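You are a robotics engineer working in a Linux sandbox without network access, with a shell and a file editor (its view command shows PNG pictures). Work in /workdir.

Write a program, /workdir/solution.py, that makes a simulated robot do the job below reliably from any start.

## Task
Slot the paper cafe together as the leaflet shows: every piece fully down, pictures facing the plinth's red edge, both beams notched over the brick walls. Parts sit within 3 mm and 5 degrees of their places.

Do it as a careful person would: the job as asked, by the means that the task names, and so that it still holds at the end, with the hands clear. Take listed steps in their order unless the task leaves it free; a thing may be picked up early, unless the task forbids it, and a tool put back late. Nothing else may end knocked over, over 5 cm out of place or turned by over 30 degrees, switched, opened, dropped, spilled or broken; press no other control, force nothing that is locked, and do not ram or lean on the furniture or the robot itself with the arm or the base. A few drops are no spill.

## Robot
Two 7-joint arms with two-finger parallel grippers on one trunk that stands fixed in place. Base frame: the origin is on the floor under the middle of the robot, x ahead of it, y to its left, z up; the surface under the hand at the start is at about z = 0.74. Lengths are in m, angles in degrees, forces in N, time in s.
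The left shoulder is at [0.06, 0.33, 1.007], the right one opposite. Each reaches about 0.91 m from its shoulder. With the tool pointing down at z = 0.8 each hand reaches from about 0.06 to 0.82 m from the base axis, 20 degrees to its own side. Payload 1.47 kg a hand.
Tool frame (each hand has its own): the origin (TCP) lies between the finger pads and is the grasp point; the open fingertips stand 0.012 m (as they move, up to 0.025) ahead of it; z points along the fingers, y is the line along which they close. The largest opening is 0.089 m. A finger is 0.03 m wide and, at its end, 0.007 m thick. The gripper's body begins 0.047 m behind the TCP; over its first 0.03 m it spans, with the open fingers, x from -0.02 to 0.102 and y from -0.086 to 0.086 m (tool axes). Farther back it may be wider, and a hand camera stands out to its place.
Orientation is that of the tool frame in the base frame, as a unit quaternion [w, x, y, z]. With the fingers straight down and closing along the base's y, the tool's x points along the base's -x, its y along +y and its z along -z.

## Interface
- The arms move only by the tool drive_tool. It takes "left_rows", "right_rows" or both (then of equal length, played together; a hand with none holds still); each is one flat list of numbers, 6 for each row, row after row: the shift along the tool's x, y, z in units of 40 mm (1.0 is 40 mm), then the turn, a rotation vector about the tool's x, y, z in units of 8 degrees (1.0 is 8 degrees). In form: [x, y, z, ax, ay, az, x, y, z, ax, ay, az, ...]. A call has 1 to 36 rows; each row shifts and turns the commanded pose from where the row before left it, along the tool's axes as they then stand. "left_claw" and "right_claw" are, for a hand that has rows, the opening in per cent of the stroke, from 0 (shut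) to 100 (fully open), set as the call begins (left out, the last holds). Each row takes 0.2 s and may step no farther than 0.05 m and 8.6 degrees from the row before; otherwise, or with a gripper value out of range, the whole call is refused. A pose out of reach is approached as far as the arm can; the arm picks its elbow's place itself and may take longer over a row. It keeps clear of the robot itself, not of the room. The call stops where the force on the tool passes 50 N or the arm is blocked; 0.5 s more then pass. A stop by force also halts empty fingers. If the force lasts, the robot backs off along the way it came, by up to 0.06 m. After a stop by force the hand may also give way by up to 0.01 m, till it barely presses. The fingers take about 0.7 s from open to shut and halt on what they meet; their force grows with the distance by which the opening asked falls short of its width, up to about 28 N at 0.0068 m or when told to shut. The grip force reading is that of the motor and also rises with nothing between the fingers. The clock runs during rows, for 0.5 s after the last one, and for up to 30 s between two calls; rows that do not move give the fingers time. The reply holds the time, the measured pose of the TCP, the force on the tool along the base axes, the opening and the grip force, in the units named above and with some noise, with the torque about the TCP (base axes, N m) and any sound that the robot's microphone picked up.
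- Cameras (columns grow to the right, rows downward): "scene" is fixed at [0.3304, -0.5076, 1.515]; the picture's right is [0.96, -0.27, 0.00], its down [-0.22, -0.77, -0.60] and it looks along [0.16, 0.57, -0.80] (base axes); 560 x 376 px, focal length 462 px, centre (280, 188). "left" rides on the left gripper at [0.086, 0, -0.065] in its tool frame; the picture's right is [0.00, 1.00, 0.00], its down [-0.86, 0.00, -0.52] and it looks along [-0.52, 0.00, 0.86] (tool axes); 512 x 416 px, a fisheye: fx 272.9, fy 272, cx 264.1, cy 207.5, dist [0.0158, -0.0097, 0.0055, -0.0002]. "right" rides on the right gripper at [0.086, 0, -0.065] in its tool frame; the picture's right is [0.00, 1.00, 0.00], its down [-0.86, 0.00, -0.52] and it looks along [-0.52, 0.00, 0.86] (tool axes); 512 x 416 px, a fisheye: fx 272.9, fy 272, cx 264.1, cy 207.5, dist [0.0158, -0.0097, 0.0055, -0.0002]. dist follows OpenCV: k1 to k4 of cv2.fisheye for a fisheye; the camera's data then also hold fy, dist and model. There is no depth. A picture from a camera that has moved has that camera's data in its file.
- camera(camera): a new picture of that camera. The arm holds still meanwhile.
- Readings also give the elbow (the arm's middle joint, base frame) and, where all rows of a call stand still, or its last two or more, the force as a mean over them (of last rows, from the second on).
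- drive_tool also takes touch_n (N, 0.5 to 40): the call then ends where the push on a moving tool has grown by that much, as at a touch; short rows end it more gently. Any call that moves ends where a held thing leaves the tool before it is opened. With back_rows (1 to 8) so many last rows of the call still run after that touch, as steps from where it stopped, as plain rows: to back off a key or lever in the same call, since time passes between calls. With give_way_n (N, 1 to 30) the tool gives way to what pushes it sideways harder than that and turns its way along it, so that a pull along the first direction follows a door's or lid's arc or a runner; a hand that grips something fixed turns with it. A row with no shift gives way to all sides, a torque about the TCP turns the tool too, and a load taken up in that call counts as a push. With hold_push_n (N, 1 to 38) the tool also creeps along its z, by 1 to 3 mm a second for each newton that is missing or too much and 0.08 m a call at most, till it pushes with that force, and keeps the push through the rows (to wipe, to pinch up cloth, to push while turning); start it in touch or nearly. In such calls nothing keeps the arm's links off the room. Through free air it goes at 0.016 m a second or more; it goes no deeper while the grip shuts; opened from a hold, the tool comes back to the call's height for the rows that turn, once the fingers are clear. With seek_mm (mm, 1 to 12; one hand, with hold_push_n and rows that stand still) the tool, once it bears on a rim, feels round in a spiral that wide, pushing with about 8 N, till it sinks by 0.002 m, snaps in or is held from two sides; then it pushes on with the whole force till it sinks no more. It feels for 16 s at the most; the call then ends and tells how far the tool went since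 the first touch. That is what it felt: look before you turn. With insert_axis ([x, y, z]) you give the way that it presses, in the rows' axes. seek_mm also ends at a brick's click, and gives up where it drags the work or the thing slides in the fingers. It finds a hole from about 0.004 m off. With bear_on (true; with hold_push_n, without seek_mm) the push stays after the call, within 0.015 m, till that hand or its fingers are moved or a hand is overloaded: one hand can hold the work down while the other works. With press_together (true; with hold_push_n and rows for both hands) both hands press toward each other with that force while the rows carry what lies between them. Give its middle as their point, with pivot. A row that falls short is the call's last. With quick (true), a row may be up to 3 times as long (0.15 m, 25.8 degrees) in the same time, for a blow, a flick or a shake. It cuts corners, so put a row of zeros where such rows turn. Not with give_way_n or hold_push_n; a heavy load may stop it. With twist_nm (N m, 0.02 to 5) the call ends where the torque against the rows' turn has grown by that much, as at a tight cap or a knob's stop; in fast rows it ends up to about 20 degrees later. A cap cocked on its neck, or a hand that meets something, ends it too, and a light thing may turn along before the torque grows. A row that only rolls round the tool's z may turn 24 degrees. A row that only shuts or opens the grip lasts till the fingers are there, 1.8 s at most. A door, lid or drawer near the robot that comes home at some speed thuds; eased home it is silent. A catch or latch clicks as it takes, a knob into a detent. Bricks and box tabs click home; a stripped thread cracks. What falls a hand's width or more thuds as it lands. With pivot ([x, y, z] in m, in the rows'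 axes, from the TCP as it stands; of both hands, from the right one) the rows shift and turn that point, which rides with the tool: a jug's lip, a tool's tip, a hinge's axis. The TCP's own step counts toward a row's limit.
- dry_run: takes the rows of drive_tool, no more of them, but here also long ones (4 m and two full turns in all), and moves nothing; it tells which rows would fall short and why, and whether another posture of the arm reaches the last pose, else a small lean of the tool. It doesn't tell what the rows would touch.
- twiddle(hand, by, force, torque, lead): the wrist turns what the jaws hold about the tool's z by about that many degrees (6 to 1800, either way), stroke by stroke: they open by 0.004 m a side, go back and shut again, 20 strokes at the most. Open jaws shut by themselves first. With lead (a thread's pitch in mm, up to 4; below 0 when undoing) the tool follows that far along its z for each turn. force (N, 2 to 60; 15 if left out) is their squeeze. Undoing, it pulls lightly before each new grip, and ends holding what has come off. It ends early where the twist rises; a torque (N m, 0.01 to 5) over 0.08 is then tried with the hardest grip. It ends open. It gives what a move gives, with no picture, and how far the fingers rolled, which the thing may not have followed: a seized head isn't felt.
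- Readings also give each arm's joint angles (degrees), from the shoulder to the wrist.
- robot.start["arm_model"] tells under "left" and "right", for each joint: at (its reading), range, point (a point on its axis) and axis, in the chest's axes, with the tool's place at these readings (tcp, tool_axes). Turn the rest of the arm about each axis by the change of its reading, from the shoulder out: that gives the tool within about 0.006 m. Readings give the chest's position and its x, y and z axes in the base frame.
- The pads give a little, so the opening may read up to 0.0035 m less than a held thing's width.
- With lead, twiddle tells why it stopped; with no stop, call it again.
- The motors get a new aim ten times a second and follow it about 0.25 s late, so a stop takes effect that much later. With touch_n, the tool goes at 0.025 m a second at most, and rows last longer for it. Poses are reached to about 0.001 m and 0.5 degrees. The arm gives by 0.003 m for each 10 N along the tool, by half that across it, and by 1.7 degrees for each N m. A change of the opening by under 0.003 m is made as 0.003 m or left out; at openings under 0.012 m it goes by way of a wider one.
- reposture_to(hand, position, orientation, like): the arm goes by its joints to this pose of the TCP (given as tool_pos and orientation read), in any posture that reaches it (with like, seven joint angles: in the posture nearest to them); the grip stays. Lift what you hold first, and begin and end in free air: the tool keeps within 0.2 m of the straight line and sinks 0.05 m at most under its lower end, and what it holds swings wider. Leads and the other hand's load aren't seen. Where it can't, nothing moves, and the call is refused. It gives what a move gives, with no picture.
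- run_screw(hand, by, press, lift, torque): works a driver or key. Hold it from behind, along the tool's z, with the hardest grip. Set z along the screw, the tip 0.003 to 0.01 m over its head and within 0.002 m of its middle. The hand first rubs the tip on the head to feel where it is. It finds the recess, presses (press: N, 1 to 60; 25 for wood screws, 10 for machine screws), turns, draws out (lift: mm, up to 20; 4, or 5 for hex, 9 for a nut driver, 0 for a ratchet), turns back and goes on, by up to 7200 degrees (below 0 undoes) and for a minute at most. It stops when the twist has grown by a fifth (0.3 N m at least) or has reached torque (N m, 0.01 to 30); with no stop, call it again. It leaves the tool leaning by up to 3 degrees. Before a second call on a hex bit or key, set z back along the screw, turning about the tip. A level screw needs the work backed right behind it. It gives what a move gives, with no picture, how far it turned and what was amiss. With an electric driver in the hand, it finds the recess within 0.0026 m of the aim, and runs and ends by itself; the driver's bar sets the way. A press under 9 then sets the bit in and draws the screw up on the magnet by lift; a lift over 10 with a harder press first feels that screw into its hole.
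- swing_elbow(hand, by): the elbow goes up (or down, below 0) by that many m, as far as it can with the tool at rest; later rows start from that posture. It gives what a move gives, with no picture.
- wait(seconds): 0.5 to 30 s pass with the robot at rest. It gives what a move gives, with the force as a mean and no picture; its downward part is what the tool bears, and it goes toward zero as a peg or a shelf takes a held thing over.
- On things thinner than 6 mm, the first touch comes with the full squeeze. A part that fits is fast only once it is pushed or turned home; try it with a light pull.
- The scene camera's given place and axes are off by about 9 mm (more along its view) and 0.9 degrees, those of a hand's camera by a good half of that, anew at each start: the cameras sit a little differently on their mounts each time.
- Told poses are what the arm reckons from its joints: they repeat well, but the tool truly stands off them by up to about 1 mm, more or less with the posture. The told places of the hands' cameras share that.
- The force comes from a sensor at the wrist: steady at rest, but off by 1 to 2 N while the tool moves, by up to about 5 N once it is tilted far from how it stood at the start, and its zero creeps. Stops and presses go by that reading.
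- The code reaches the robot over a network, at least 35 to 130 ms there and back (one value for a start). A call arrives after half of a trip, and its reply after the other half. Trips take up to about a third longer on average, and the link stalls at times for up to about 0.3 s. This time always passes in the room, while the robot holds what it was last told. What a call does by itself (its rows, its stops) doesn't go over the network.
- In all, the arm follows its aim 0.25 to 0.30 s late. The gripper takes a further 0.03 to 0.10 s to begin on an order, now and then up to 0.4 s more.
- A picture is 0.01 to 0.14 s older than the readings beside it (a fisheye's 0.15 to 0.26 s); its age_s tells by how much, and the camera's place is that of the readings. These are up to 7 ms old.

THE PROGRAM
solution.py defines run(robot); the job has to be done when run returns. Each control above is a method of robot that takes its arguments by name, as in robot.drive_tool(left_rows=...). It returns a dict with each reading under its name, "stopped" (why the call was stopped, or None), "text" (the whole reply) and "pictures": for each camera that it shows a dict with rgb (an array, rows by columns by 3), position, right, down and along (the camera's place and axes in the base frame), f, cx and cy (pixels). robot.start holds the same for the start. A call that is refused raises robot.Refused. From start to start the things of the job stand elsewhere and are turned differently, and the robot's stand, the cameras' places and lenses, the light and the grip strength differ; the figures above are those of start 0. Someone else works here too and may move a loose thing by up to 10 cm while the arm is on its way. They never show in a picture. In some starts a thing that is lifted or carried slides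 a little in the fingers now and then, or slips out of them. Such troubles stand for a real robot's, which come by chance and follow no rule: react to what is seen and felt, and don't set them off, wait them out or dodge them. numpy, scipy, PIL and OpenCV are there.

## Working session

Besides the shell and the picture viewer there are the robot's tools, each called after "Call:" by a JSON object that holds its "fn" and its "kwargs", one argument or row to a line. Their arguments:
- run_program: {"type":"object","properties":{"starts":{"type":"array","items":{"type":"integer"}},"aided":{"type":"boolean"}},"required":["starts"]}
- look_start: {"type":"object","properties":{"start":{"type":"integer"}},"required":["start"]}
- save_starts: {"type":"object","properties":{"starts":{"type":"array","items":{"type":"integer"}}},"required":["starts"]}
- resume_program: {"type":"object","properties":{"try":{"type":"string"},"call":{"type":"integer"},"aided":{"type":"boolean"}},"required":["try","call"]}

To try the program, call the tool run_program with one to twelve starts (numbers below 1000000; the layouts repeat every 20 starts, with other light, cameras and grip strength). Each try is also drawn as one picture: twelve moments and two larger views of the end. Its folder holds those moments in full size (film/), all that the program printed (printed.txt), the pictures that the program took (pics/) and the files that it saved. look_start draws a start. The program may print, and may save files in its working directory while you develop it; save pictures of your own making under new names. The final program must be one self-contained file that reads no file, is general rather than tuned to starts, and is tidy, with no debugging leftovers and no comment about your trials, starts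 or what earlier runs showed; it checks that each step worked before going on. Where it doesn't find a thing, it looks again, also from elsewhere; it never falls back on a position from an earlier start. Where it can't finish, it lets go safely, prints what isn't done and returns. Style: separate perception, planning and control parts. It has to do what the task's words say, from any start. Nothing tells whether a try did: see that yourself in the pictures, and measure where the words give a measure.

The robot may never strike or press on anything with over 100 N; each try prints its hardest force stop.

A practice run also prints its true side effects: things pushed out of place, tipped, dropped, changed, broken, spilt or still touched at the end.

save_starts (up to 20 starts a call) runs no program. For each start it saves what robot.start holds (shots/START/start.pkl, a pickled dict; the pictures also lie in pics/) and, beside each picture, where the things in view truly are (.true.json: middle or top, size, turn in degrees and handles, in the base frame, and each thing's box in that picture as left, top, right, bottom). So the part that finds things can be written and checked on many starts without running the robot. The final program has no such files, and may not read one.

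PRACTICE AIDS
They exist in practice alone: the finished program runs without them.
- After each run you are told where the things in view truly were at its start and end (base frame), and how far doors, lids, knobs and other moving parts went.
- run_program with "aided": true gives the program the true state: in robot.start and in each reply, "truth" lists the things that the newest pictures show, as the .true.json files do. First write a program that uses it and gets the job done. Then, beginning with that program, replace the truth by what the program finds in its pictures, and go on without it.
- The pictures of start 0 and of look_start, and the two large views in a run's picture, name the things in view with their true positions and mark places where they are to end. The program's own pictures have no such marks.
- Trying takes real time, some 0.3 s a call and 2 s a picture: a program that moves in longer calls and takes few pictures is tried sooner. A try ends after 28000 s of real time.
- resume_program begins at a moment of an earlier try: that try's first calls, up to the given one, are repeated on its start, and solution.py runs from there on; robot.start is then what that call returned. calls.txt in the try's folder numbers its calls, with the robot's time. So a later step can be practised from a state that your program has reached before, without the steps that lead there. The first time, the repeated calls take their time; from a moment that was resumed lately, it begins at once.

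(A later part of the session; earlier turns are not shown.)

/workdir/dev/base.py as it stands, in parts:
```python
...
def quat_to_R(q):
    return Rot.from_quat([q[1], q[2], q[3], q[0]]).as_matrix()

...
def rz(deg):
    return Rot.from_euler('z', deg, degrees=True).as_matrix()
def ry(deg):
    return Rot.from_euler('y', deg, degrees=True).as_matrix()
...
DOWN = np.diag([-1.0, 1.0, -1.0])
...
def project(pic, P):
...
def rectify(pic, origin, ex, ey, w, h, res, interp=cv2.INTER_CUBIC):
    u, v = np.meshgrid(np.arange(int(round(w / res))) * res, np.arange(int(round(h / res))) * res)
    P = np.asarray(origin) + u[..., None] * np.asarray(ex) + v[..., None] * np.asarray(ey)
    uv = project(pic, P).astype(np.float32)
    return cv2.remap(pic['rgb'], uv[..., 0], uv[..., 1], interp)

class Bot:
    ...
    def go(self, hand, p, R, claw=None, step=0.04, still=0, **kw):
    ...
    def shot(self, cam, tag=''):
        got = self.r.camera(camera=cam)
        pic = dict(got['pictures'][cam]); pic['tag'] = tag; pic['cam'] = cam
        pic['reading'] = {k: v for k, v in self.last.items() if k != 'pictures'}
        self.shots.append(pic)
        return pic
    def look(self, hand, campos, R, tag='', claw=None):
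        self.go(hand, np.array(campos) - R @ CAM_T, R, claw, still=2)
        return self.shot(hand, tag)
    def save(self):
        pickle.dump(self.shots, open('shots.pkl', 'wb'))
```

```bash
cd /workdir; head -40 runs/004_start0/printed.txt; ls runs/004_start0; python3 -c "
import pickle, cv2, numpy as np
S=pickle.load(open('runs/004_start0/shots.pkl','rb'))
ims=[cv2.resize(s['rgb'][::-1,::-1,::-1],(512,416)) for s in S]
while len(ims)%4: ims.append(ims[0]*0)
cv2.imwrite('view/a.png',np.vstack([np.hstack(ims[r*4:r*4+4]) for r in range(len(ims)//4)]))
"
```

```text
right go [0.7038 0.0483 1.0074] err mm [-0.  -0.   0.4] deg [-0.08 -0.18 -0.03] [27.6, 40.4, 9.0, 61.6, -18.8, 56.2, -149.3] F [-0.4, -0.3, -0.1] gap 0.0888 0.0 t 2.4
t: 2.4
left_tool_pos: [0.3814, 0.3733, 1.079]
left_orientation: [0.0, 0.0, 1.0, 0.0]
left_force: [-0.3, 0.4, 0.0]
left_mean force: [-0.35, 0.25, -0.05]
left_ft_torque: [-0.06, -0.05, -0.01]
left_finger_gap: 0.0888
left_grasp_force: 0.2
left_joint angles: [-63.8, -42.0, 37.8, 125.0, 24.2, 90.4, 146.3]
left_elbow: [0.0159, 0.1679, 1.2529]
right_tool_pos: [0.7038, 0.0483, 1.0078]
right_orientation: [0.217, -0.085, 0.972, 0.018]
right_force: [-0.4, -0.3, -0.1]
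right_mean force: [0.52, 0.21, 0.1]
right_ft_torque: [0.03, -0.05, 0.0]
right_finger_gap: 0.0888
right_grasp_force: 0.0
right_joint angles: [27.6, 40.4, 9.0, 61.6, -18.8, 56.2, -149.3]
right_elbow: [0.259, -0.216, 1.1972]
right joints allow a turn about the tool's z of: [350.0, -30.0]
chest position: [0.0, 0.0, 1.0071]
chest axes: [[1.0, 0.0, 0.0], [0.0, 1.0, 0.0], [0.0, 0.0, 1.0]]
dict_keys(['stopped', 'text', 't', 'left_tool_pos', 'left_orientation', 'left_force', 'left_mean force', 'left_ft_torque', 'left_finger_gap', 'left_grasp_force', 'left_joint angles', 'left_elbow', 'right_tool_pos', 'right_orientation', 'right_force', 'right_mean force', 'right_ft_torque', 'right_finger_gap', 'right_grasp_force', 'right_joint angles', 'right_elbow', "right joints allow a turn about the tool's z of", 'chest position', 'chest axes', 'pictures']) []
right go [ 0.8166 -0.0593  1.0274] err mm [-29.3  26.5  -6.2] deg [-0.12 -0.04  0.08] [22.1, 62.5, 9.4, 20.7, -15.2, 72.9, -163.9] F [-0.1, -0.3, 0.1] gap 0.0888 0.0 t 4.1
right go [0.7938 0.0583 1.0274] err mm [ -7.6 -88.7  -6.1] deg [-0.12 -0.04  0.08] [22.3, 62.1, 9.3, 21.6, -15.2, 72.5, -163.7] F [0.1, 0.1, -0.2] gap 0.0888 0.1 t 4.9
right go [0.771  0.1759 1.0274] err mm [  13.7 -203.9   -6.8] deg [-0.13  0.07  0.08] [22.5, 62.1, 9.3, 21.6, -15.3, 72.6, -163.4] F [-0.2, -0.1, 0.0] gap 0.0888 0.1 t 5.8
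right go [0.741  0.1759 0.9574] err mm [  37.2 -181.9   55.8] deg [ 0.08 -0.05  0.25] [24.8, 63.5, 7.5, 20.3, -14.2, 72.4, -162.1] F [-0.1, -0.2, 0.3] gap 0.0888 0.1 t 7.0
right go [0.7638 0.0583 0.9574] err mm [ 1.4 -9.   5.2] deg [ 0.03 -0.39  0.1 ] [30.2, 65.3, 1.3, 25.2, -10.8, 65.8, -157.2] F [-0.1, -0.4, 0.0] gap 0.0888 0.0 t 9.0
right go [ 0.7866 -0.0593  0.9574] err mm [-0.5  1.6  0.2] deg [ 0.05 -0.05 -0.11] [19.1, 48.1, 4.9, 56.9, -11.1, 50.9, -163.2] F [-0.1, -0.1, 0.2] gap 0.0888 0.0 t 11.4
right go [ 0.7673 -0.0609  0.9109] err mm [ 0.3 -0.6  5.6] deg [ 0.53 -1.48 -0.06] [20.5, 70.5, 6.0, 17.8, -8.0, 80.4, -167.4] F [-0.3, -0.3, -0.1] gap 0.0888 0.0 t 12.6
right go [0.7445 0.0567 0.9109] err mm [  18.7 -108.2    3.5] deg [ 0.54 -1.59 -0.06] [21.7, 72.8, 6.0, 13.8, -8.2, 82.0, -166.7] F [0.0, -0.4, -0.2] gap 0.0888 0.1 t 13.7
right go [0.7217 0.1743 0.9109] err mm [  36.7 -208.7    2.9] deg [ 0.54 -1.59 -0.06] [22.7, 68.6, 5.0, 21.8, -7.4, 78.3, -165.1] F [0.0, -0.1, 0.3] gap 0.0888 0.0 t 14.5
right go [0.55 0.06 1.  ] err mm [-1.  -0.6  0.4] deg [-0.11 -0.23  0.11] [32.7, 31.8, 9.0, 68.2, -5.0, 80.3, -138.9] F [0.3, -0.1, -0.1] gap 0.0888 0.1 t 16.6
right go [0.4786 0.06   0.8895] err mm [-0.5  0.4 -0.1] deg [0.02 0.15 0.11] [30.6, 37.7, 10.7, 76.3, 6.3, 82.2, -141.8] F [0.1, 0.0, 0.0] gap 0.0888 0.1 t 18.4
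right go [0.446 0.06  0.865] err mm [ 0.2 -0.2  1.1] deg [0.   0.11 0.11] [37.2, 21.5, 8.9, 106.5, -4.1, 52.5, -132.0] F [-0.1, -0.4, 0.0] gap 0.0888 0.1 t 20.0
right go [0.436 0.06  0.825] err mm [ 0.   0.3 -0.9] deg [-0.11  0.11  0.11] [37.6, 24.1, 9.2, 110.2, -5.1, 46.2, -130.5] F [-0.1, -0.1, 0.0] gap 0.0888 0.0 t 21.4
right go [0.44 0.06 0.95] err mm [-0.4 -0.7  0.6] deg [ 0.23 -0.11 -0.46] [35.8, 14.9, 11.1, 101.3, -3.1, 63.9, -131.8] F [0.1, -0.3, -0.3] gap 0.0888 0.1 t 22.9
right go [ 0.523  -0.16    0.9383] err mm [ 0.7  0.1 -0.2] deg [-0.15 -0.04  0.21] [21.9, -4.5, 0.2, 133.5, -13.5, 33.1, -147.9] F [-0.1, -0.3, 0.0] gap 0.0888 0.0 t 25.1
right go [ 0.433  -0.16    0.8683] err mm [-0.   1.   0.2] deg [-0.15 -0.04  0.21] [21.8, -11.4, 4.2, 153.4, -21.8, 21.3, -134.9] F [-0.1, -0.4, 0.1] gap 0.0888 0.1 t 26.7
calls.txt
film
film.png
pics
printed.txt
shots.pkl
solution.py
```

View /workdir/view/a.png

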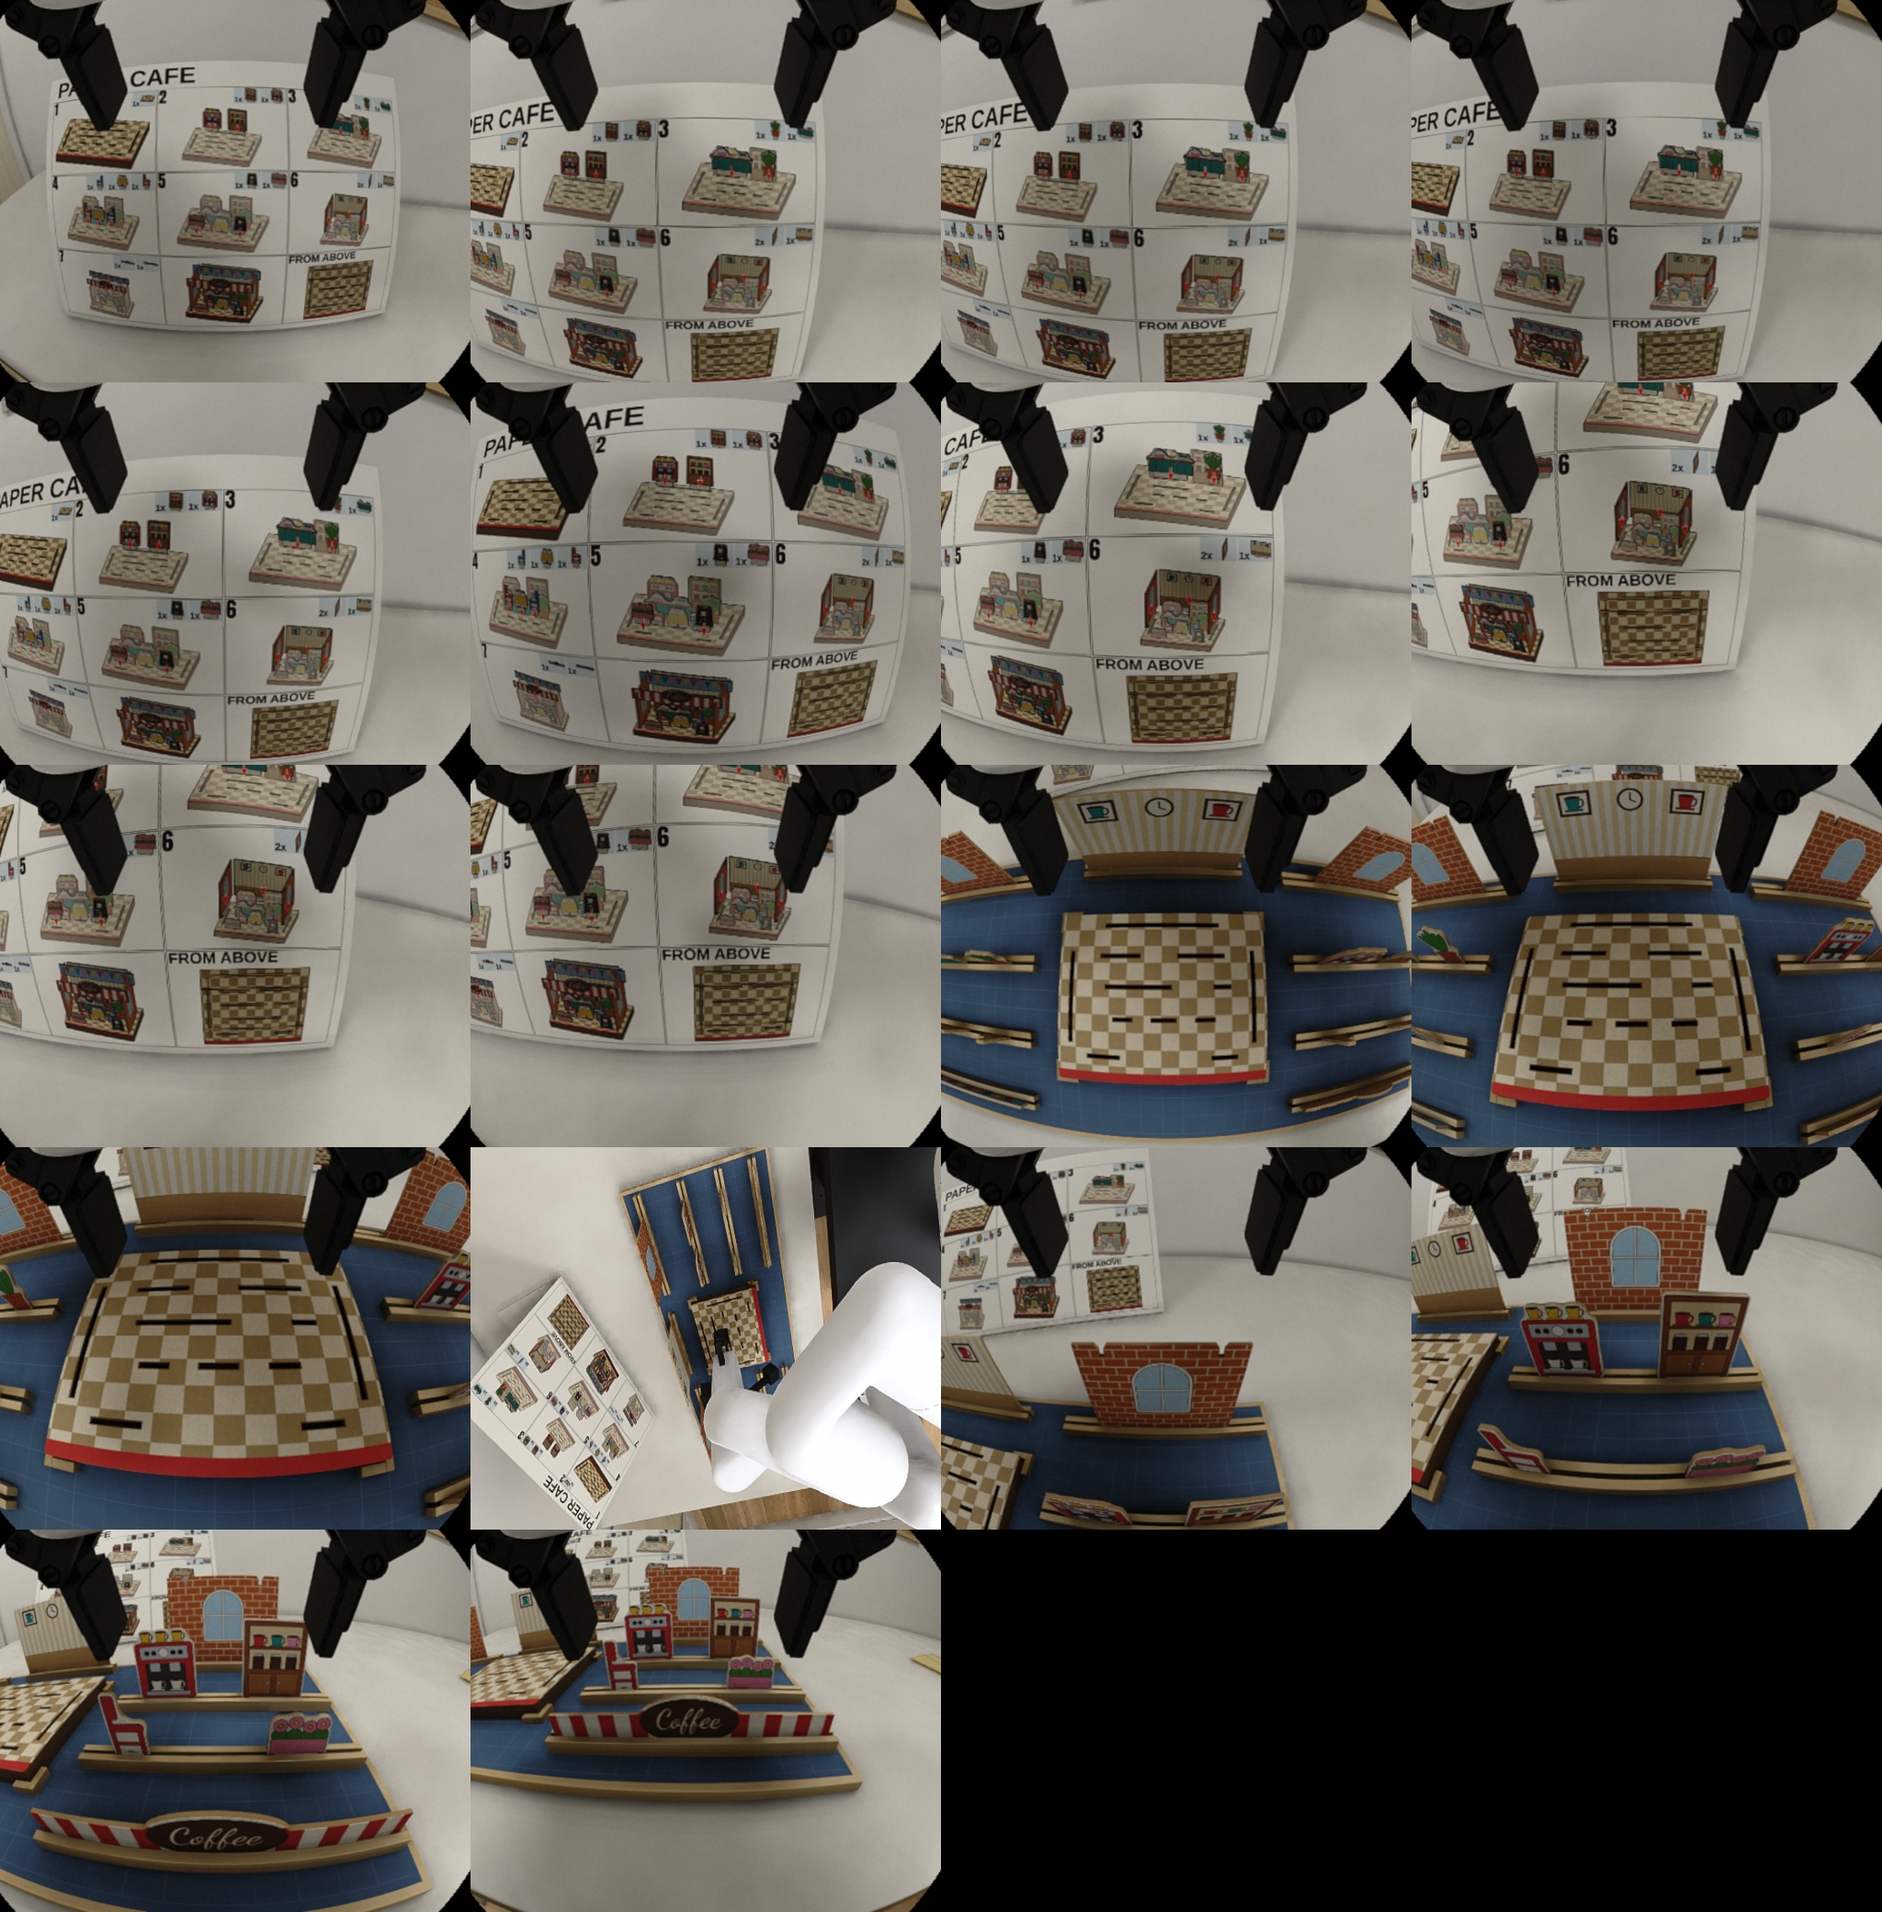

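```bash
cd /workdir; python3 -c "
import pickle, cv2, numpy as np
S=pickle.load(open('runs/004_start0/shots.pkl','rb'))
im=S[5]['rgb'][::-1,::-1,::-1]
im=(255*(im/255.*1.3).clip(0,1)**0.8).astype(np.uint8)
cv2.imwrite('view/a.png',cv2.resize(im[30:],None,fx=3.6,fy=3.6,interpolation=cv2.INTER_LANCZOS4))
"
```

```text
(no output)
```

View /workdir/view/a.png

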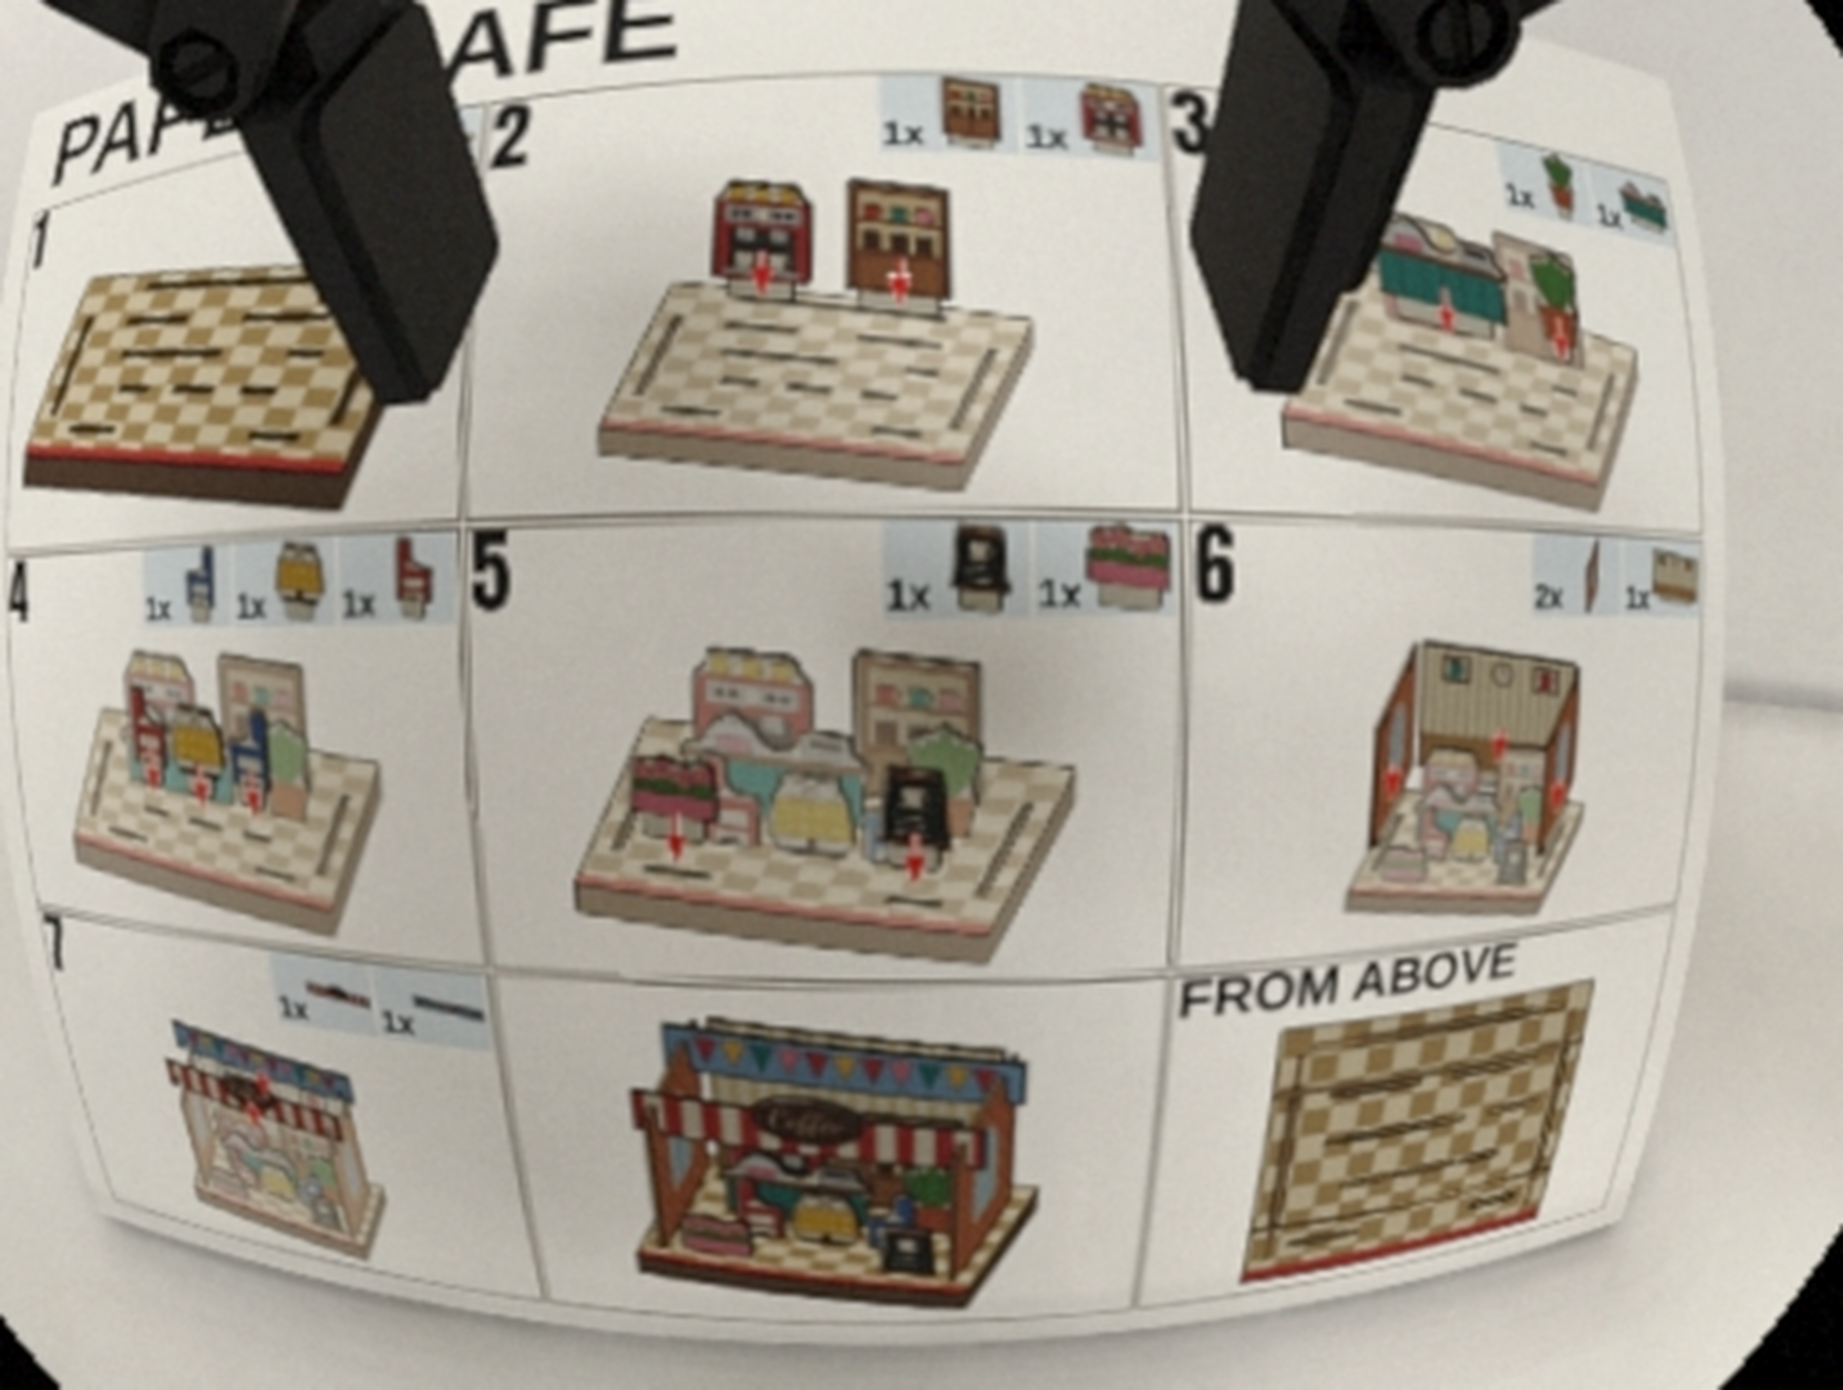

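```bash
cd /workdir; python3 -c "
import sys; sys.path.insert(0,'dev')
from base import *
S=pickle.load(open('runs/004_start0/shots.pkl','rb'))
ims=[rectify(S[i],[0.42+0.09,0.06+0.11,0.767],[0,-1,0],[-1,0,0],0.22,0.18,0.00025) for i in (10,11,12)]
ims.append(np.mean(ims,0).astype(np.uint8))
cv2.imwrite('view/a.png',np.vstack([np.hstack(ims[:2]),np.hstack(ims[2:])])[:,:,::-1])
for i in (10,11,12): print({k:v for k,v in S[i].items() if k not in ('rgb','reading')}, S[i]['reading']['right_tool_pos'],S[i]['reading']['right_orientation'])
"
```

```text
{'position': array([0.4197, 0.0598, 0.9794]), 'right': array([-2.4e-03,  1.0e+00, -2.0e-04]), 'down': array([0.9819, 0.0024, 0.1893]), 'along': array([ 1.893e-01,  3.000e-04, -9.819e-01]), 'f': 272.9, 'cx': 264.1, 'cy': 207.5, 'fy': 272.0, 'dist': array([ 0.0158, -0.0097,  0.0055, -0.0002]), 'model': 'fisheye', 'age_s': 0.193, 'tag': 'plinth', 'cam': 'right'} [0.4781, 0.0604, 0.8894] [-0.175, -0.001, 0.985, 0.0]
{'position': array([0.3603, 0.0593, 0.9303]), 'right': array([-1.3e-03,  1.0e+00, -3.0e-04]), 'down': array([0.8567, 0.0012, 0.5159]), 'along': array([ 5.159e-01,  4.000e-04, -8.567e-01]), 'f': 272.9, 'cx': 264.1, 'cy': 207.5, 'fy': 272.0, 'dist': array([ 0.0158, -0.0097,  0.0055, -0.0002]), 'model': 'fisheye', 'age_s': 0.169, 'tag': 'plinth', 'cam': 'right'} [0.4462, 0.0598, 0.8661] [-0.001, -0.001, 1.0, 0.0]
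{'position': array([0.35  , 0.0596, 0.8882]), 'right': array([-1.4e-03,  1.0e+00, -6.0e-04]), 'down': array([0.8569, 0.0016, 0.5155]), 'along': array([ 5.155e-01,  3.000e-04, -8.570e-01]), 'f': 272.9, 'cx': 264.1, 'cy': 207.5, 'fy': 272.0, 'dist': array([ 0.0158, -0.0097,  0.0055, -0.0002]), 'model': 'fisheye', 'age_s': 0.202, 'tag': 'plinth', 'cam': 'right'} [0.436, 0.0603, 0.8241] [-0.001, -0.001, 1.0, -0.001]
```

View /workdir/view/a.png

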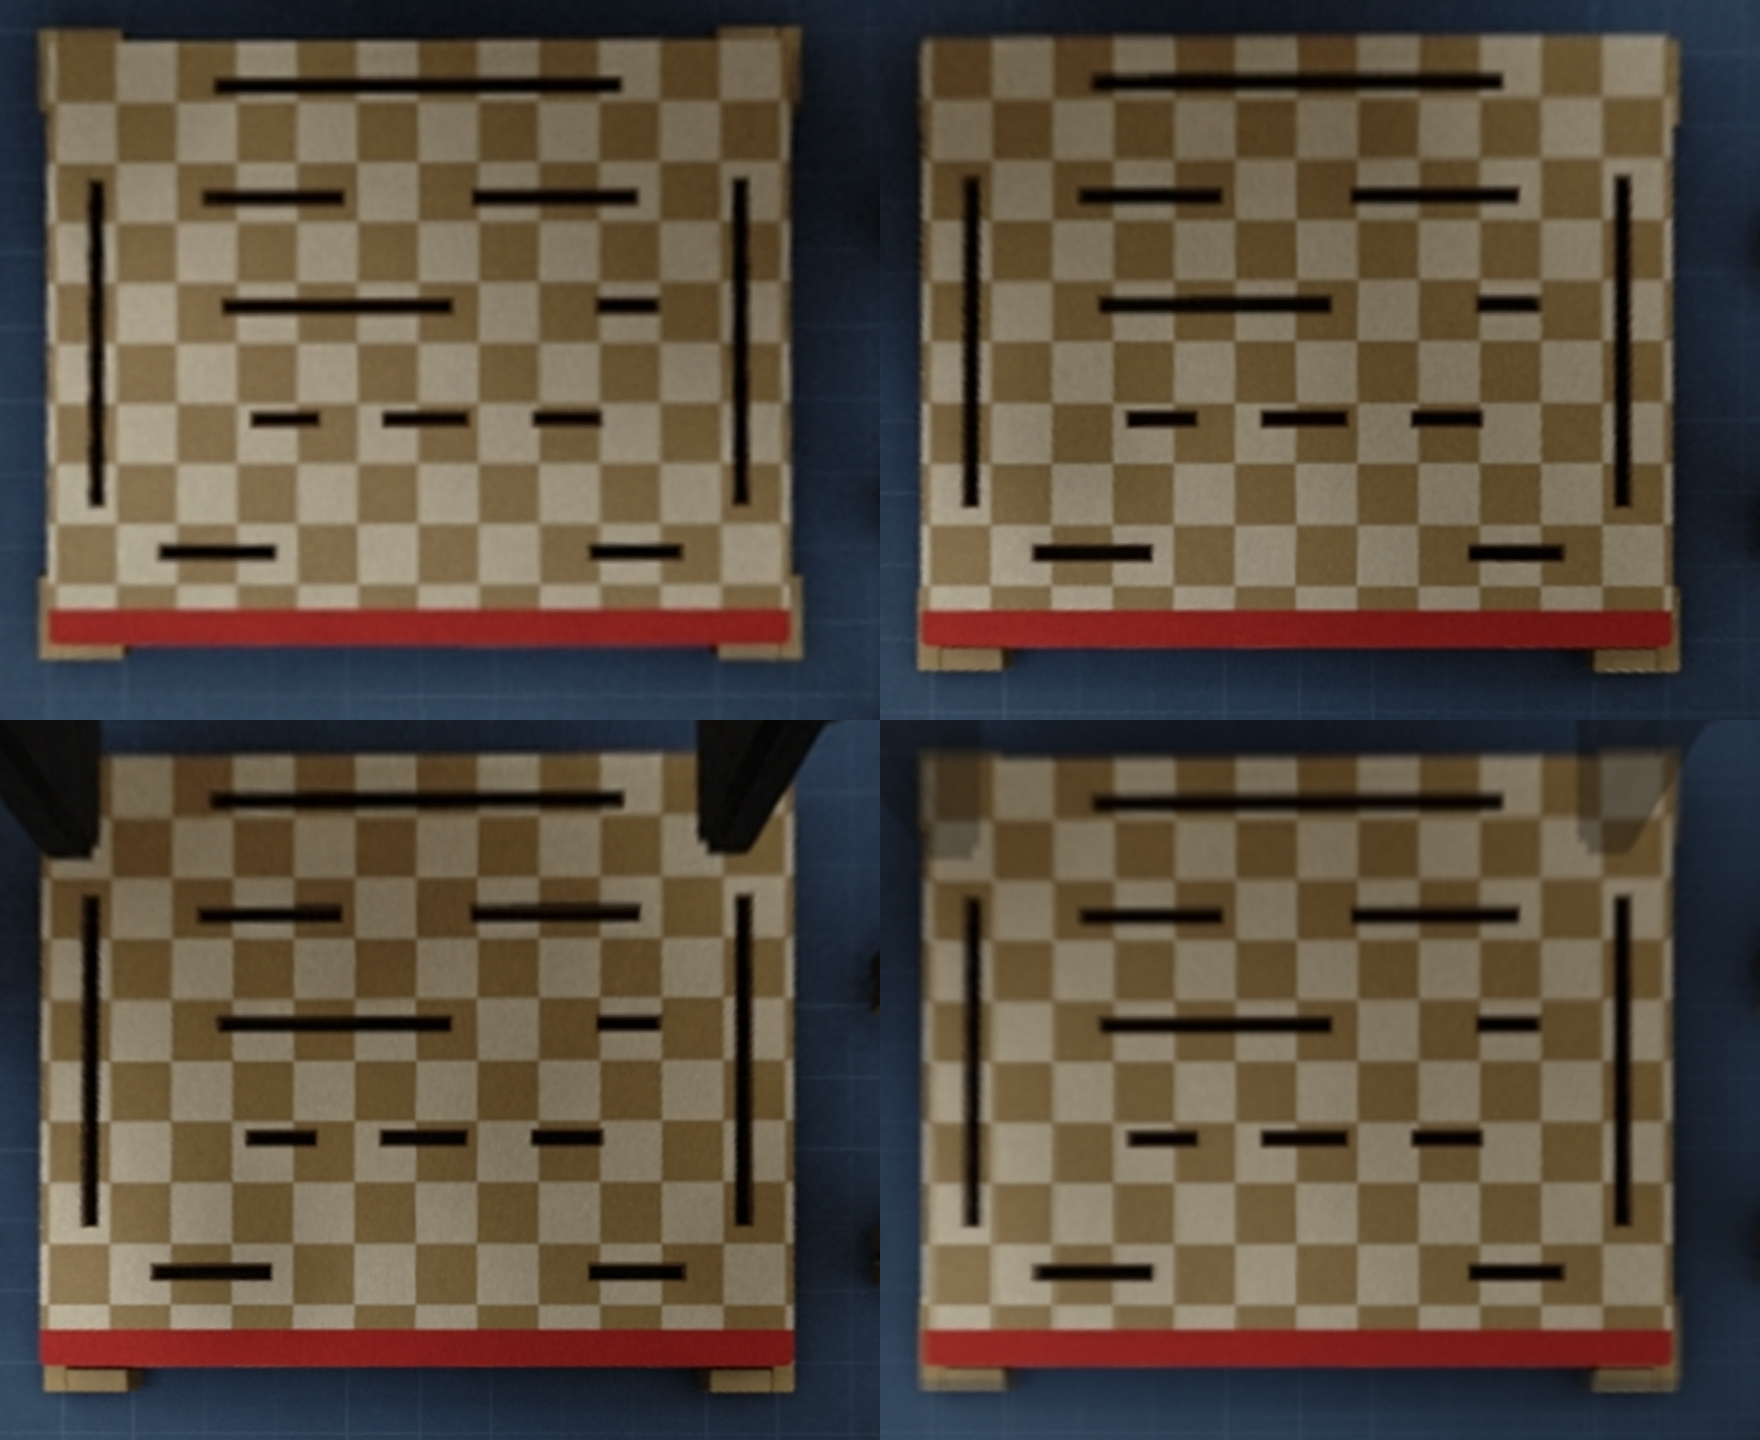

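```bash
cd /workdir; python3 -c "
import sys; sys.path.insert(0,'dev')
from base import *
np.set_printoptions(precision=4,suppress=True,linewidth=200)
for i in range(0,20,2):
    d=pickle.load(open(f'shots/{i}/start.pkl','rb'))
    for h in ('left','right'):
        p=d['pictures'][h]; R=quat_to_R(d[h+'_orientation'])
        print(i,h[0],R.T@(p['position']-d[h+'_tool_pos']),R.T@p['along'],R.T@p['right'],p['f'],p['fy'],p['cx'],p['cy'],p['dist'],d[h+'_joint angles'][6])
S=pickle.load(open('runs/004_start0/shots.pkl','rb'))
for p in S[:12:2]:
    d=p['reading'];h='right'; R=quat_to_R(d[h+'_orientation'])
    print(R.T@(p['position']-d[h+'_tool_pos']),R.T@p['along'],R.T@p['right'])
"
```

```text
0 l [ 0.0865  0.0003 -0.064 ] [-0.5173  0.001   0.8558] [ 0.0006  1.     -0.0008] 272.9 272.0 264.1 207.5 [ 0.0158 -0.0097  0.0055 -0.0002] 146.3
0 r [ 0.0862 -0.0006 -0.0639] [-0.5176  0.001   0.8557] [ 0.001   1.     -0.0005] 272.9 272.0 264.1 207.5 [ 0.0158 -0.0097  0.0055 -0.0002] -142.1
2 l [ 0.0856 -0.0001 -0.0641] [-0.5168  0.001   0.8561] [ 0.0017  1.     -0.0001] 272.9 272.0 264.1 207.5 [ 0.0158 -0.0097  0.0055 -0.0002] -138.3
2 r [ 0.0864  0.0003 -0.0642] [-0.5166 -0.0001  0.8562] [0.0005 1.     0.0004] 272.9 272.0 264.1 207.5 [ 0.0158 -0.0097  0.0055 -0.0002] -148.3
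4 l [ 0.0868 -0.0007 -0.064 ] [-0.5162  0.0006  0.8565] [ 0.0005  1.     -0.0004] 272.9 272.0 264.1 207.5 [ 0.0158 -0.0097  0.0055 -0.0002] -151.4
4 r [ 0.0849  0.0006 -0.063 ] [-0.5166  0.0003  0.8562] [0.0017 1.     0.0006] 272.9 272.0 264.1 207.5 [ 0.0158 -0.0097  0.0055 -0.0002] -141.6
6 l [ 0.087  -0.0002 -0.0639] [-0.5173 -0.0014  0.8558] [0.0001 1.     0.0017] 272.9 272.0 264.1 207.5 [ 0.0158 -0.0097  0.0055 -0.0002] -156.3
6 r [ 0.0858  0.0001 -0.0642] [-0.5173 -0.0005  0.8559] [0.0003 1.     0.0007] 272.9 272.0 264.1 207.5 [ 0.0158 -0.0097  0.0055 -0.0002] -138.5
8 l [ 0.0855  0.0006 -0.0637] [-0.518  -0.0003  0.8554] [-0.0004  1.      0.0001] 272.9 272.0 264.1 207.5 [ 0.0158 -0.0097  0.0055 -0.0002] -150.2
8 r [ 0.0871  0.0001 -0.0641] [-0.5171 -0.0003  0.8559] [0.0001 1.     0.0003] 272.9 272.0 264.1 207.5 [ 0.0158 -0.0097  0.0055 -0.0002] -141.0
10 l [ 0.0857 -0.0002 -0.064 ] [-0.5163  0.0007  0.8564] [ 0.0007  1.     -0.0004] 272.9 272.0 264.1 207.5 [ 0.0158 -0.0097  0.0055 -0.0002] -156.6
10 r [ 0.0872 -0.0001 -0.064 ] [-0.5172  0.0002  0.8558] [-0.0002  1.     -0.0005] 272.9 272.0 264.1 207.5 [ 0.0158 -0.0097  0.0055 -0.0002] -138.8
12 l [ 0.0873 -0.0002 -0.0639] [-0.5162  0.0015  0.8564] [-0.0006  1.     -0.0021] 272.9 272.0 264.1 207.5 [ 0.0158 -0.0097  0.0055 -0.0002] -160.9
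12 r [ 0.0855  0.0001 -0.0639] [-0.5166  0.0016  0.8562] [ 0.0007  1.     -0.0015] 272.9 272.0 264.1 207.5 [ 0.0158 -0.0097  0.0055 -0.0002] -140.3
14 l [ 0.0871  0.0005 -0.0638] [-0.5166 -0.0009  0.8561] [-0.0015  1.      0.0001] 272.9 272.0 264.1 207.5 [ 0.0158 -0.0097  0.0055 -0.0002] -154.6
14 r [ 0.0857 -0.0003 -0.0642] [-0.5158 -0.001   0.8568] [-0.001   1.      0.0005] 272.9 272.0 264.1 207.5 [ 0.0158 -0.0097  0.0055 -0.0002] -139.3
16 l [ 0.087  -0.0006 -0.0638] [-0.5172 -0.0001  0.8559] [0.0008 1.     0.0006] 272.9 272.0 264.1 207.5 [ 0.0158 -0.0097  0.0055 -0.0002] -151.3
16 r [ 0.0858  0.0003 -0.0641] [-0.5161  0.0003  0.8565] [0.0015 1.     0.0005] 272.9 272.0 264.1 207.5 [ 0.0158 -0.0097  0.0055 -0.0002] -146.8
18 l [ 0.086  -0.0003 -0.064 ] [-0.5177 -0.0004  0.8556] [-0.0007  1.      0.0001] 272.9 272.0 264.1 207.5 [ 0.0158 -0.0097  0.0055 -0.0002] -148.7
18 r [ 0.086   0.0001 -0.0632] [-0.5167  0.0007  0.8562] [-0.0001  1.     -0.001 ] 272.9 272.0 264.1 207.5 [ 0.0158 -0.0097  0.0055 -0.0002] -140.6
[ 0.0862 -0.0007 -0.0639] [-0.5171  0.0013  0.8559] [ 0.0005  1.0001 -0.0012]
[ 0.0864 -0.0005 -0.0642] [-0.5171  0.0005  0.8559] [-0.0006  1.     -0.0009]
[ 0.0864 -0.0005 -0.0642] [-0.5181  0.0013  0.8553] [ 0.0002  1.     -0.0014]
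[ 0.0868 -0.0005 -0.064 ] [-0.5173  0.0006  0.8558] [ 0.0011  1.     -0.    ]
[ 0.0864 -0.0008 -0.0644] [-0.5176 -0.0002  0.8557] [-0.0002  1.      0.0002]
[ 0.0858 -0.0005 -0.0644] [-0.5159 -0.0004  0.8566] [0.0002 1.     0.0007]
```

```bash
cd /workdir/dev && cat > cal.py <<'EOF'
from scipy.optimize import least_squares

def corner_obs(pic, pose, res=0.0003, reach=0.003):
    """pose: plinth x,y,z,yaw"""
    R = rz(pose[3]); W = 0.11; H = 0.09
    img = rectify(pic, np.array(pose[:3]) + R @ [-H, -W, 0], R[:, 1], R[:, 0], 2 * W, 2 * H, res).astype(np.float32).mean(2)
    n = int(0.0045 / res); s = int(reach / res)
    g = np.arange(-n, n + 1); tpl = cv2.GaussianBlur(np.outer(np.sign(g), np.sign(g)).astype(np.float32), (0, 0), 1.5)
    out = []
    for i in range(-4, 5):
        for j in range(-5, 6):
            x, y = i * 0.015, j * 0.015
            r, c = int(round((x + H) / res)), int(round((y + W) / res))
            m = cv2.matchTemplate(img[r - n - s:r + n + s + 1, c - n - s:c + n + s + 1], tpl * (-1) ** (i + j) * SIGN, cv2.TM_CCOEFF_NORMED)
            a, b = np.unravel_index(m.argmax(), m.shape)
            if m[a, b] < 0.9 or min(a, b) == 0 or max(a, b) == 2 * s: continue
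            da = 0.5 * (m[a - 1, b] - m[a + 1, b]) / (m[a - 1, b] - 2 * m[a, b] + m[a + 1, b])
            db = 0.5 * (m[a, b - 1] - m[a, b + 1]) / (m[a, b - 1] - 2 * m[a, b] + m[a, b + 1])
            P = np.array(pose[:3]) + R @ [(r + a + da - s) * res - H, (c + b + db - s) * res - W, 0]
            out.append([x, y, 0, *project(pic, P)])
    return np.array(out).reshape(-1, 5)
SIGN = -1

def moved(pic, d):
    R = np.array([pic['right'], pic['down'], pic['along']], float).T
    U, _, V = np.linalg.svd(R); R = U @ V
    out = dict(pic); out['position'] = np.array(pic['position']) + R @ d[:3]
    out['right'], out['down'], out['along'] = (R @ Rot.from_rotvec(d[3:]).as_matrix()).T
    return out

def pnp(pic, pose, reach=0.006):
    for it in range(3):
        o = corner_obs(pic, pose, reach=reach if it == 0 else 0.0015)
        if len(o) < 6: return None, o, 9
        P = o[:, :3] @ rz(pose[3]).T + pose[:3]
        r = least_squares(lambda d: (project(moved(pic, d), P) - o[:, 3:]).ravel(), np.zeros(6), loss='soft_l1', f_scale=0.2, x_scale=[1e-3] * 3 + [5e-3] * 3)
        pic = moved(pic, r.x)
    return pic, o, np.sqrt(np.mean(r.fun ** 2))
EOF
cd /workdir; cat > /tmp/t.py <<'EOF'
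exec(open('dev/base.py').read()); exec(open('dev/cal.py').read())
np.set_printoptions(precision=4,suppress=True,linewidth=200)
S=pickle.load(open('runs/004_start0/shots.pkl','rb'))
pose=np.array([0.42,0.06,0.767,0])
for SIGN in (1,-1):
  ims=[]
  for i in (10,11,12):
    p,o,e=pnp(S[i],pose)
    print(SIGN,len(o),e)
    if p is None: continue
    print((p['position']-S[i]['position'])*1000, p['along']-S[i]['along'])
    ims.append(rectify(p,[0.42-0.09,0.06-0.11,0.767],[0,1,0],[1,0,0],0.22,0.18,0.0001))
  if len(ims)==3: break
for im in ims:
    g=(im.astype(float).mean(2)/255)
    bg=cv2.GaussianBlur(cv2.erode(cv2.dilate(g,np.ones((61,61))),np.ones((61,61))),(0,0),2)
    n,lab,st,ce=cv2.connectedComponentsWithStats(((g<0.55*bg)&(g<0.25)).astype(np.uint8))
    for k in range(1,n):
        x,y,w,h,a=st[k]
        if a>3000 and a>0.7*w*h and min(w,h)<60:
            m=lab[y:y+h,x:x+w]==k
            L=np.median(m.sum(1)[m.sum(1)>0]);Wd=np.median(m.sum(0)[m.sum(0)>0])
            print('x %.2f y %.2f  dy %.1f dx %.1f'%(ce[k][1]/10-90,ce[k][0]/10-110,L/10,Wd/10))
    print()
EOF
python3 /tmp/t.py
```

```text
1 65 0.09789704354264446
[-5.0295 -6.5127 -1.394 ] [0.0031 0.0041 0.0006]
1 68 0.19049330776341633
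[-4.4511 -7.0554 -3.362 ] [0.0049 0.006  0.003 ]
1 71 0.25886986913987386
[-4.2064 -6.7546 -2.9129] [0.0047 0.0055 0.003 ]
x -52.01 y -54.00  dy 23.0 dx 3.6
x -52.03 y 50.14  dy 28.5 dx 3.6
x 0.60 y -80.03  dy 3.9 dx 81.1
x 0.71 y 80.04  dy 3.4 dx 80.7
x -18.90 y -36.97  dy 16.8 dx 3.7
x -18.94 y -2.13  dy 21.2 dx 3.7
x -18.97 y 32.72  dy 16.8 dx 3.2
x 9.05 y -52.06  dy 15.8 dx 4.0
x 9.08 y 19.72  dy 57.2 dx 3.7
x 36.05 y -34.05  dy 41.2 dx 4.0
x 36.10 y 35.92  dy 35.0 dx 3.7
x 64.01 y -0.09  dy 101.2 dx 3.8

x -51.91 y -53.96  dy 23.3 dx 4.1
x -51.95 y 49.93  dy 29.1 dx 4.0
x -0.38 y -79.92  dy 4.0 dx 81.1
x 0.64 y 80.02  dy 3.9 dx 81.4
x -18.98 y -36.99  dy 17.5 dx 3.9
x -19.00 y -2.03  dy 21.2 dx 3.9
x -19.01 y 33.02  dy 17.3 dx 3.9
x 9.08 y -52.06  dy 15.7 dx 4.1
x 9.11 y 19.67  dy 57.1 dx 4.0
x 35.92 y -33.97  dy 41.2 dx 3.9
x 35.97 y 35.97  dy 35.2 dx 3.9
x 64.08 y -0.04  dy 101.0 dx 4.0

x -51.99 y -53.92  dy 23.6 dx 4.1
x -51.96 y 49.71  dy 29.3 dx 4.0
x -0.64 y -80.00  dy 4.1 dx 81.0
x 0.77 y 80.04  dy 4.0 dx 81.4
x -19.14 y -36.96  dy 17.5 dx 3.8
x -19.11 y -1.93  dy 21.3 dx 3.9
x -19.12 y 32.96  dy 17.4 dx 3.9
x 8.92 y 19.99  dy 57.4 dx 3.9
x 8.92 y -52.07  dy 15.9 dx 3.9
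x 36.06 y -34.27  dy 41.4 dx 4.2
x 35.93 y 35.30  dy 35.3 dx 3.6
x 64.05 y 0.19  dy 101.4 dx 4.0
```

```bash
cd /workdir/dev && cat > ex2.py <<'EOF'

def run(robot):
    b = Bot(robot)
    b.go('right', [0.40, -0.25, 1.0], DOWN)
    b.last = robot.reposture_to(hand='left', position=[0.40, 0.25, 1.0], orientation=[0, 0, 1, 0], like=[20, -7, 0, 118, 0, 68, -150])
    print(b.last['left_joint angles'], b.last['t'], b.last['stopped'])
    C = np.array([0.42, 0.06, 0.767])
    for hand, s in (('right', -1), ('left', 1)):
        for yaw, tilt, off in [(0, 0, [0, 0, .20]), (0, 0, [0.02, 0.03, .13]), (45, 0, [0, 0, .15]), (90, 0, [0, 0, .20]), (90, 0, [0.03, 0, .12]), (90, 0, [-0.04, 0.03, .12]),
                               (90, 0, [-0.0, -0.04, .09]), (90, 15, [0, 0, .14]), (135, 0, [0, 0, .15]), (180, 0, [0, 0, .15]), (90, 0, [0, 0, .2])]:
            b.go(hand, C + off, rz(s * yaw) @ ry(tilt) @ DOWN, still=2, claw=15)
            b.shot(hand, 'cal')
        R = rz(s * 90) @ DOWN
        if hand == 'right':
            for k in range(3):
                b.go(hand, C + [0, 0, .2], R)
            for k in range(3):
                b.last = robot.drive_tool(right_rows=[0] * 6); print('zero', b.last['right_tool_pos'], b.last['right_orientation'], b.last['t'])
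            for k in range(6):
                b.last = robot.drive_tool(right_rows=[0, 0.005, 0, 0, 0, 0]); print('0.2mm', b.last['right_tool_pos'], b.last['right_orientation'])
            for k in range(4):
                b.last = robot.drive_tool(right_rows=[0, 0, 0.25 * (-1) ** k, 0, 0, 0]); print('10mm', b.last['right_tool_pos'], b.last['right_orientation'])
        b.go(hand, [0.40, s * 0.28, 1.0], rz(s * 45) @ DOWN)
    b.go('right', [0.47, 0.0, 0.96], rz(-135) @ DOWN)
    b.go('right', [0.47, 0.06, 0.96], rz(-180) @ DOWN, claw=0)
    b.go('left', [0.28, 0.2, 1.0], DOWN, claw=100)
    for claw in (0, 15, 30):
        b.go('right', [0.47, 0.06, 0.96], rz(-180) @ DOWN, claw=claw, still=4)
        b.look('left', [0.22, 0.06, 1.0], ry(-40) @ DOWN, 'grip')
        b.shot('right', 'own')
    b.go('right', [0.47, 0.06, 0.96], rz(-90) @ DOWN, claw=0, still=4)
    b.shot('left', 'grip')
    b.save()
EOF
cat base.py ex2.py > ../solution.py
```

```text
(no output)
```

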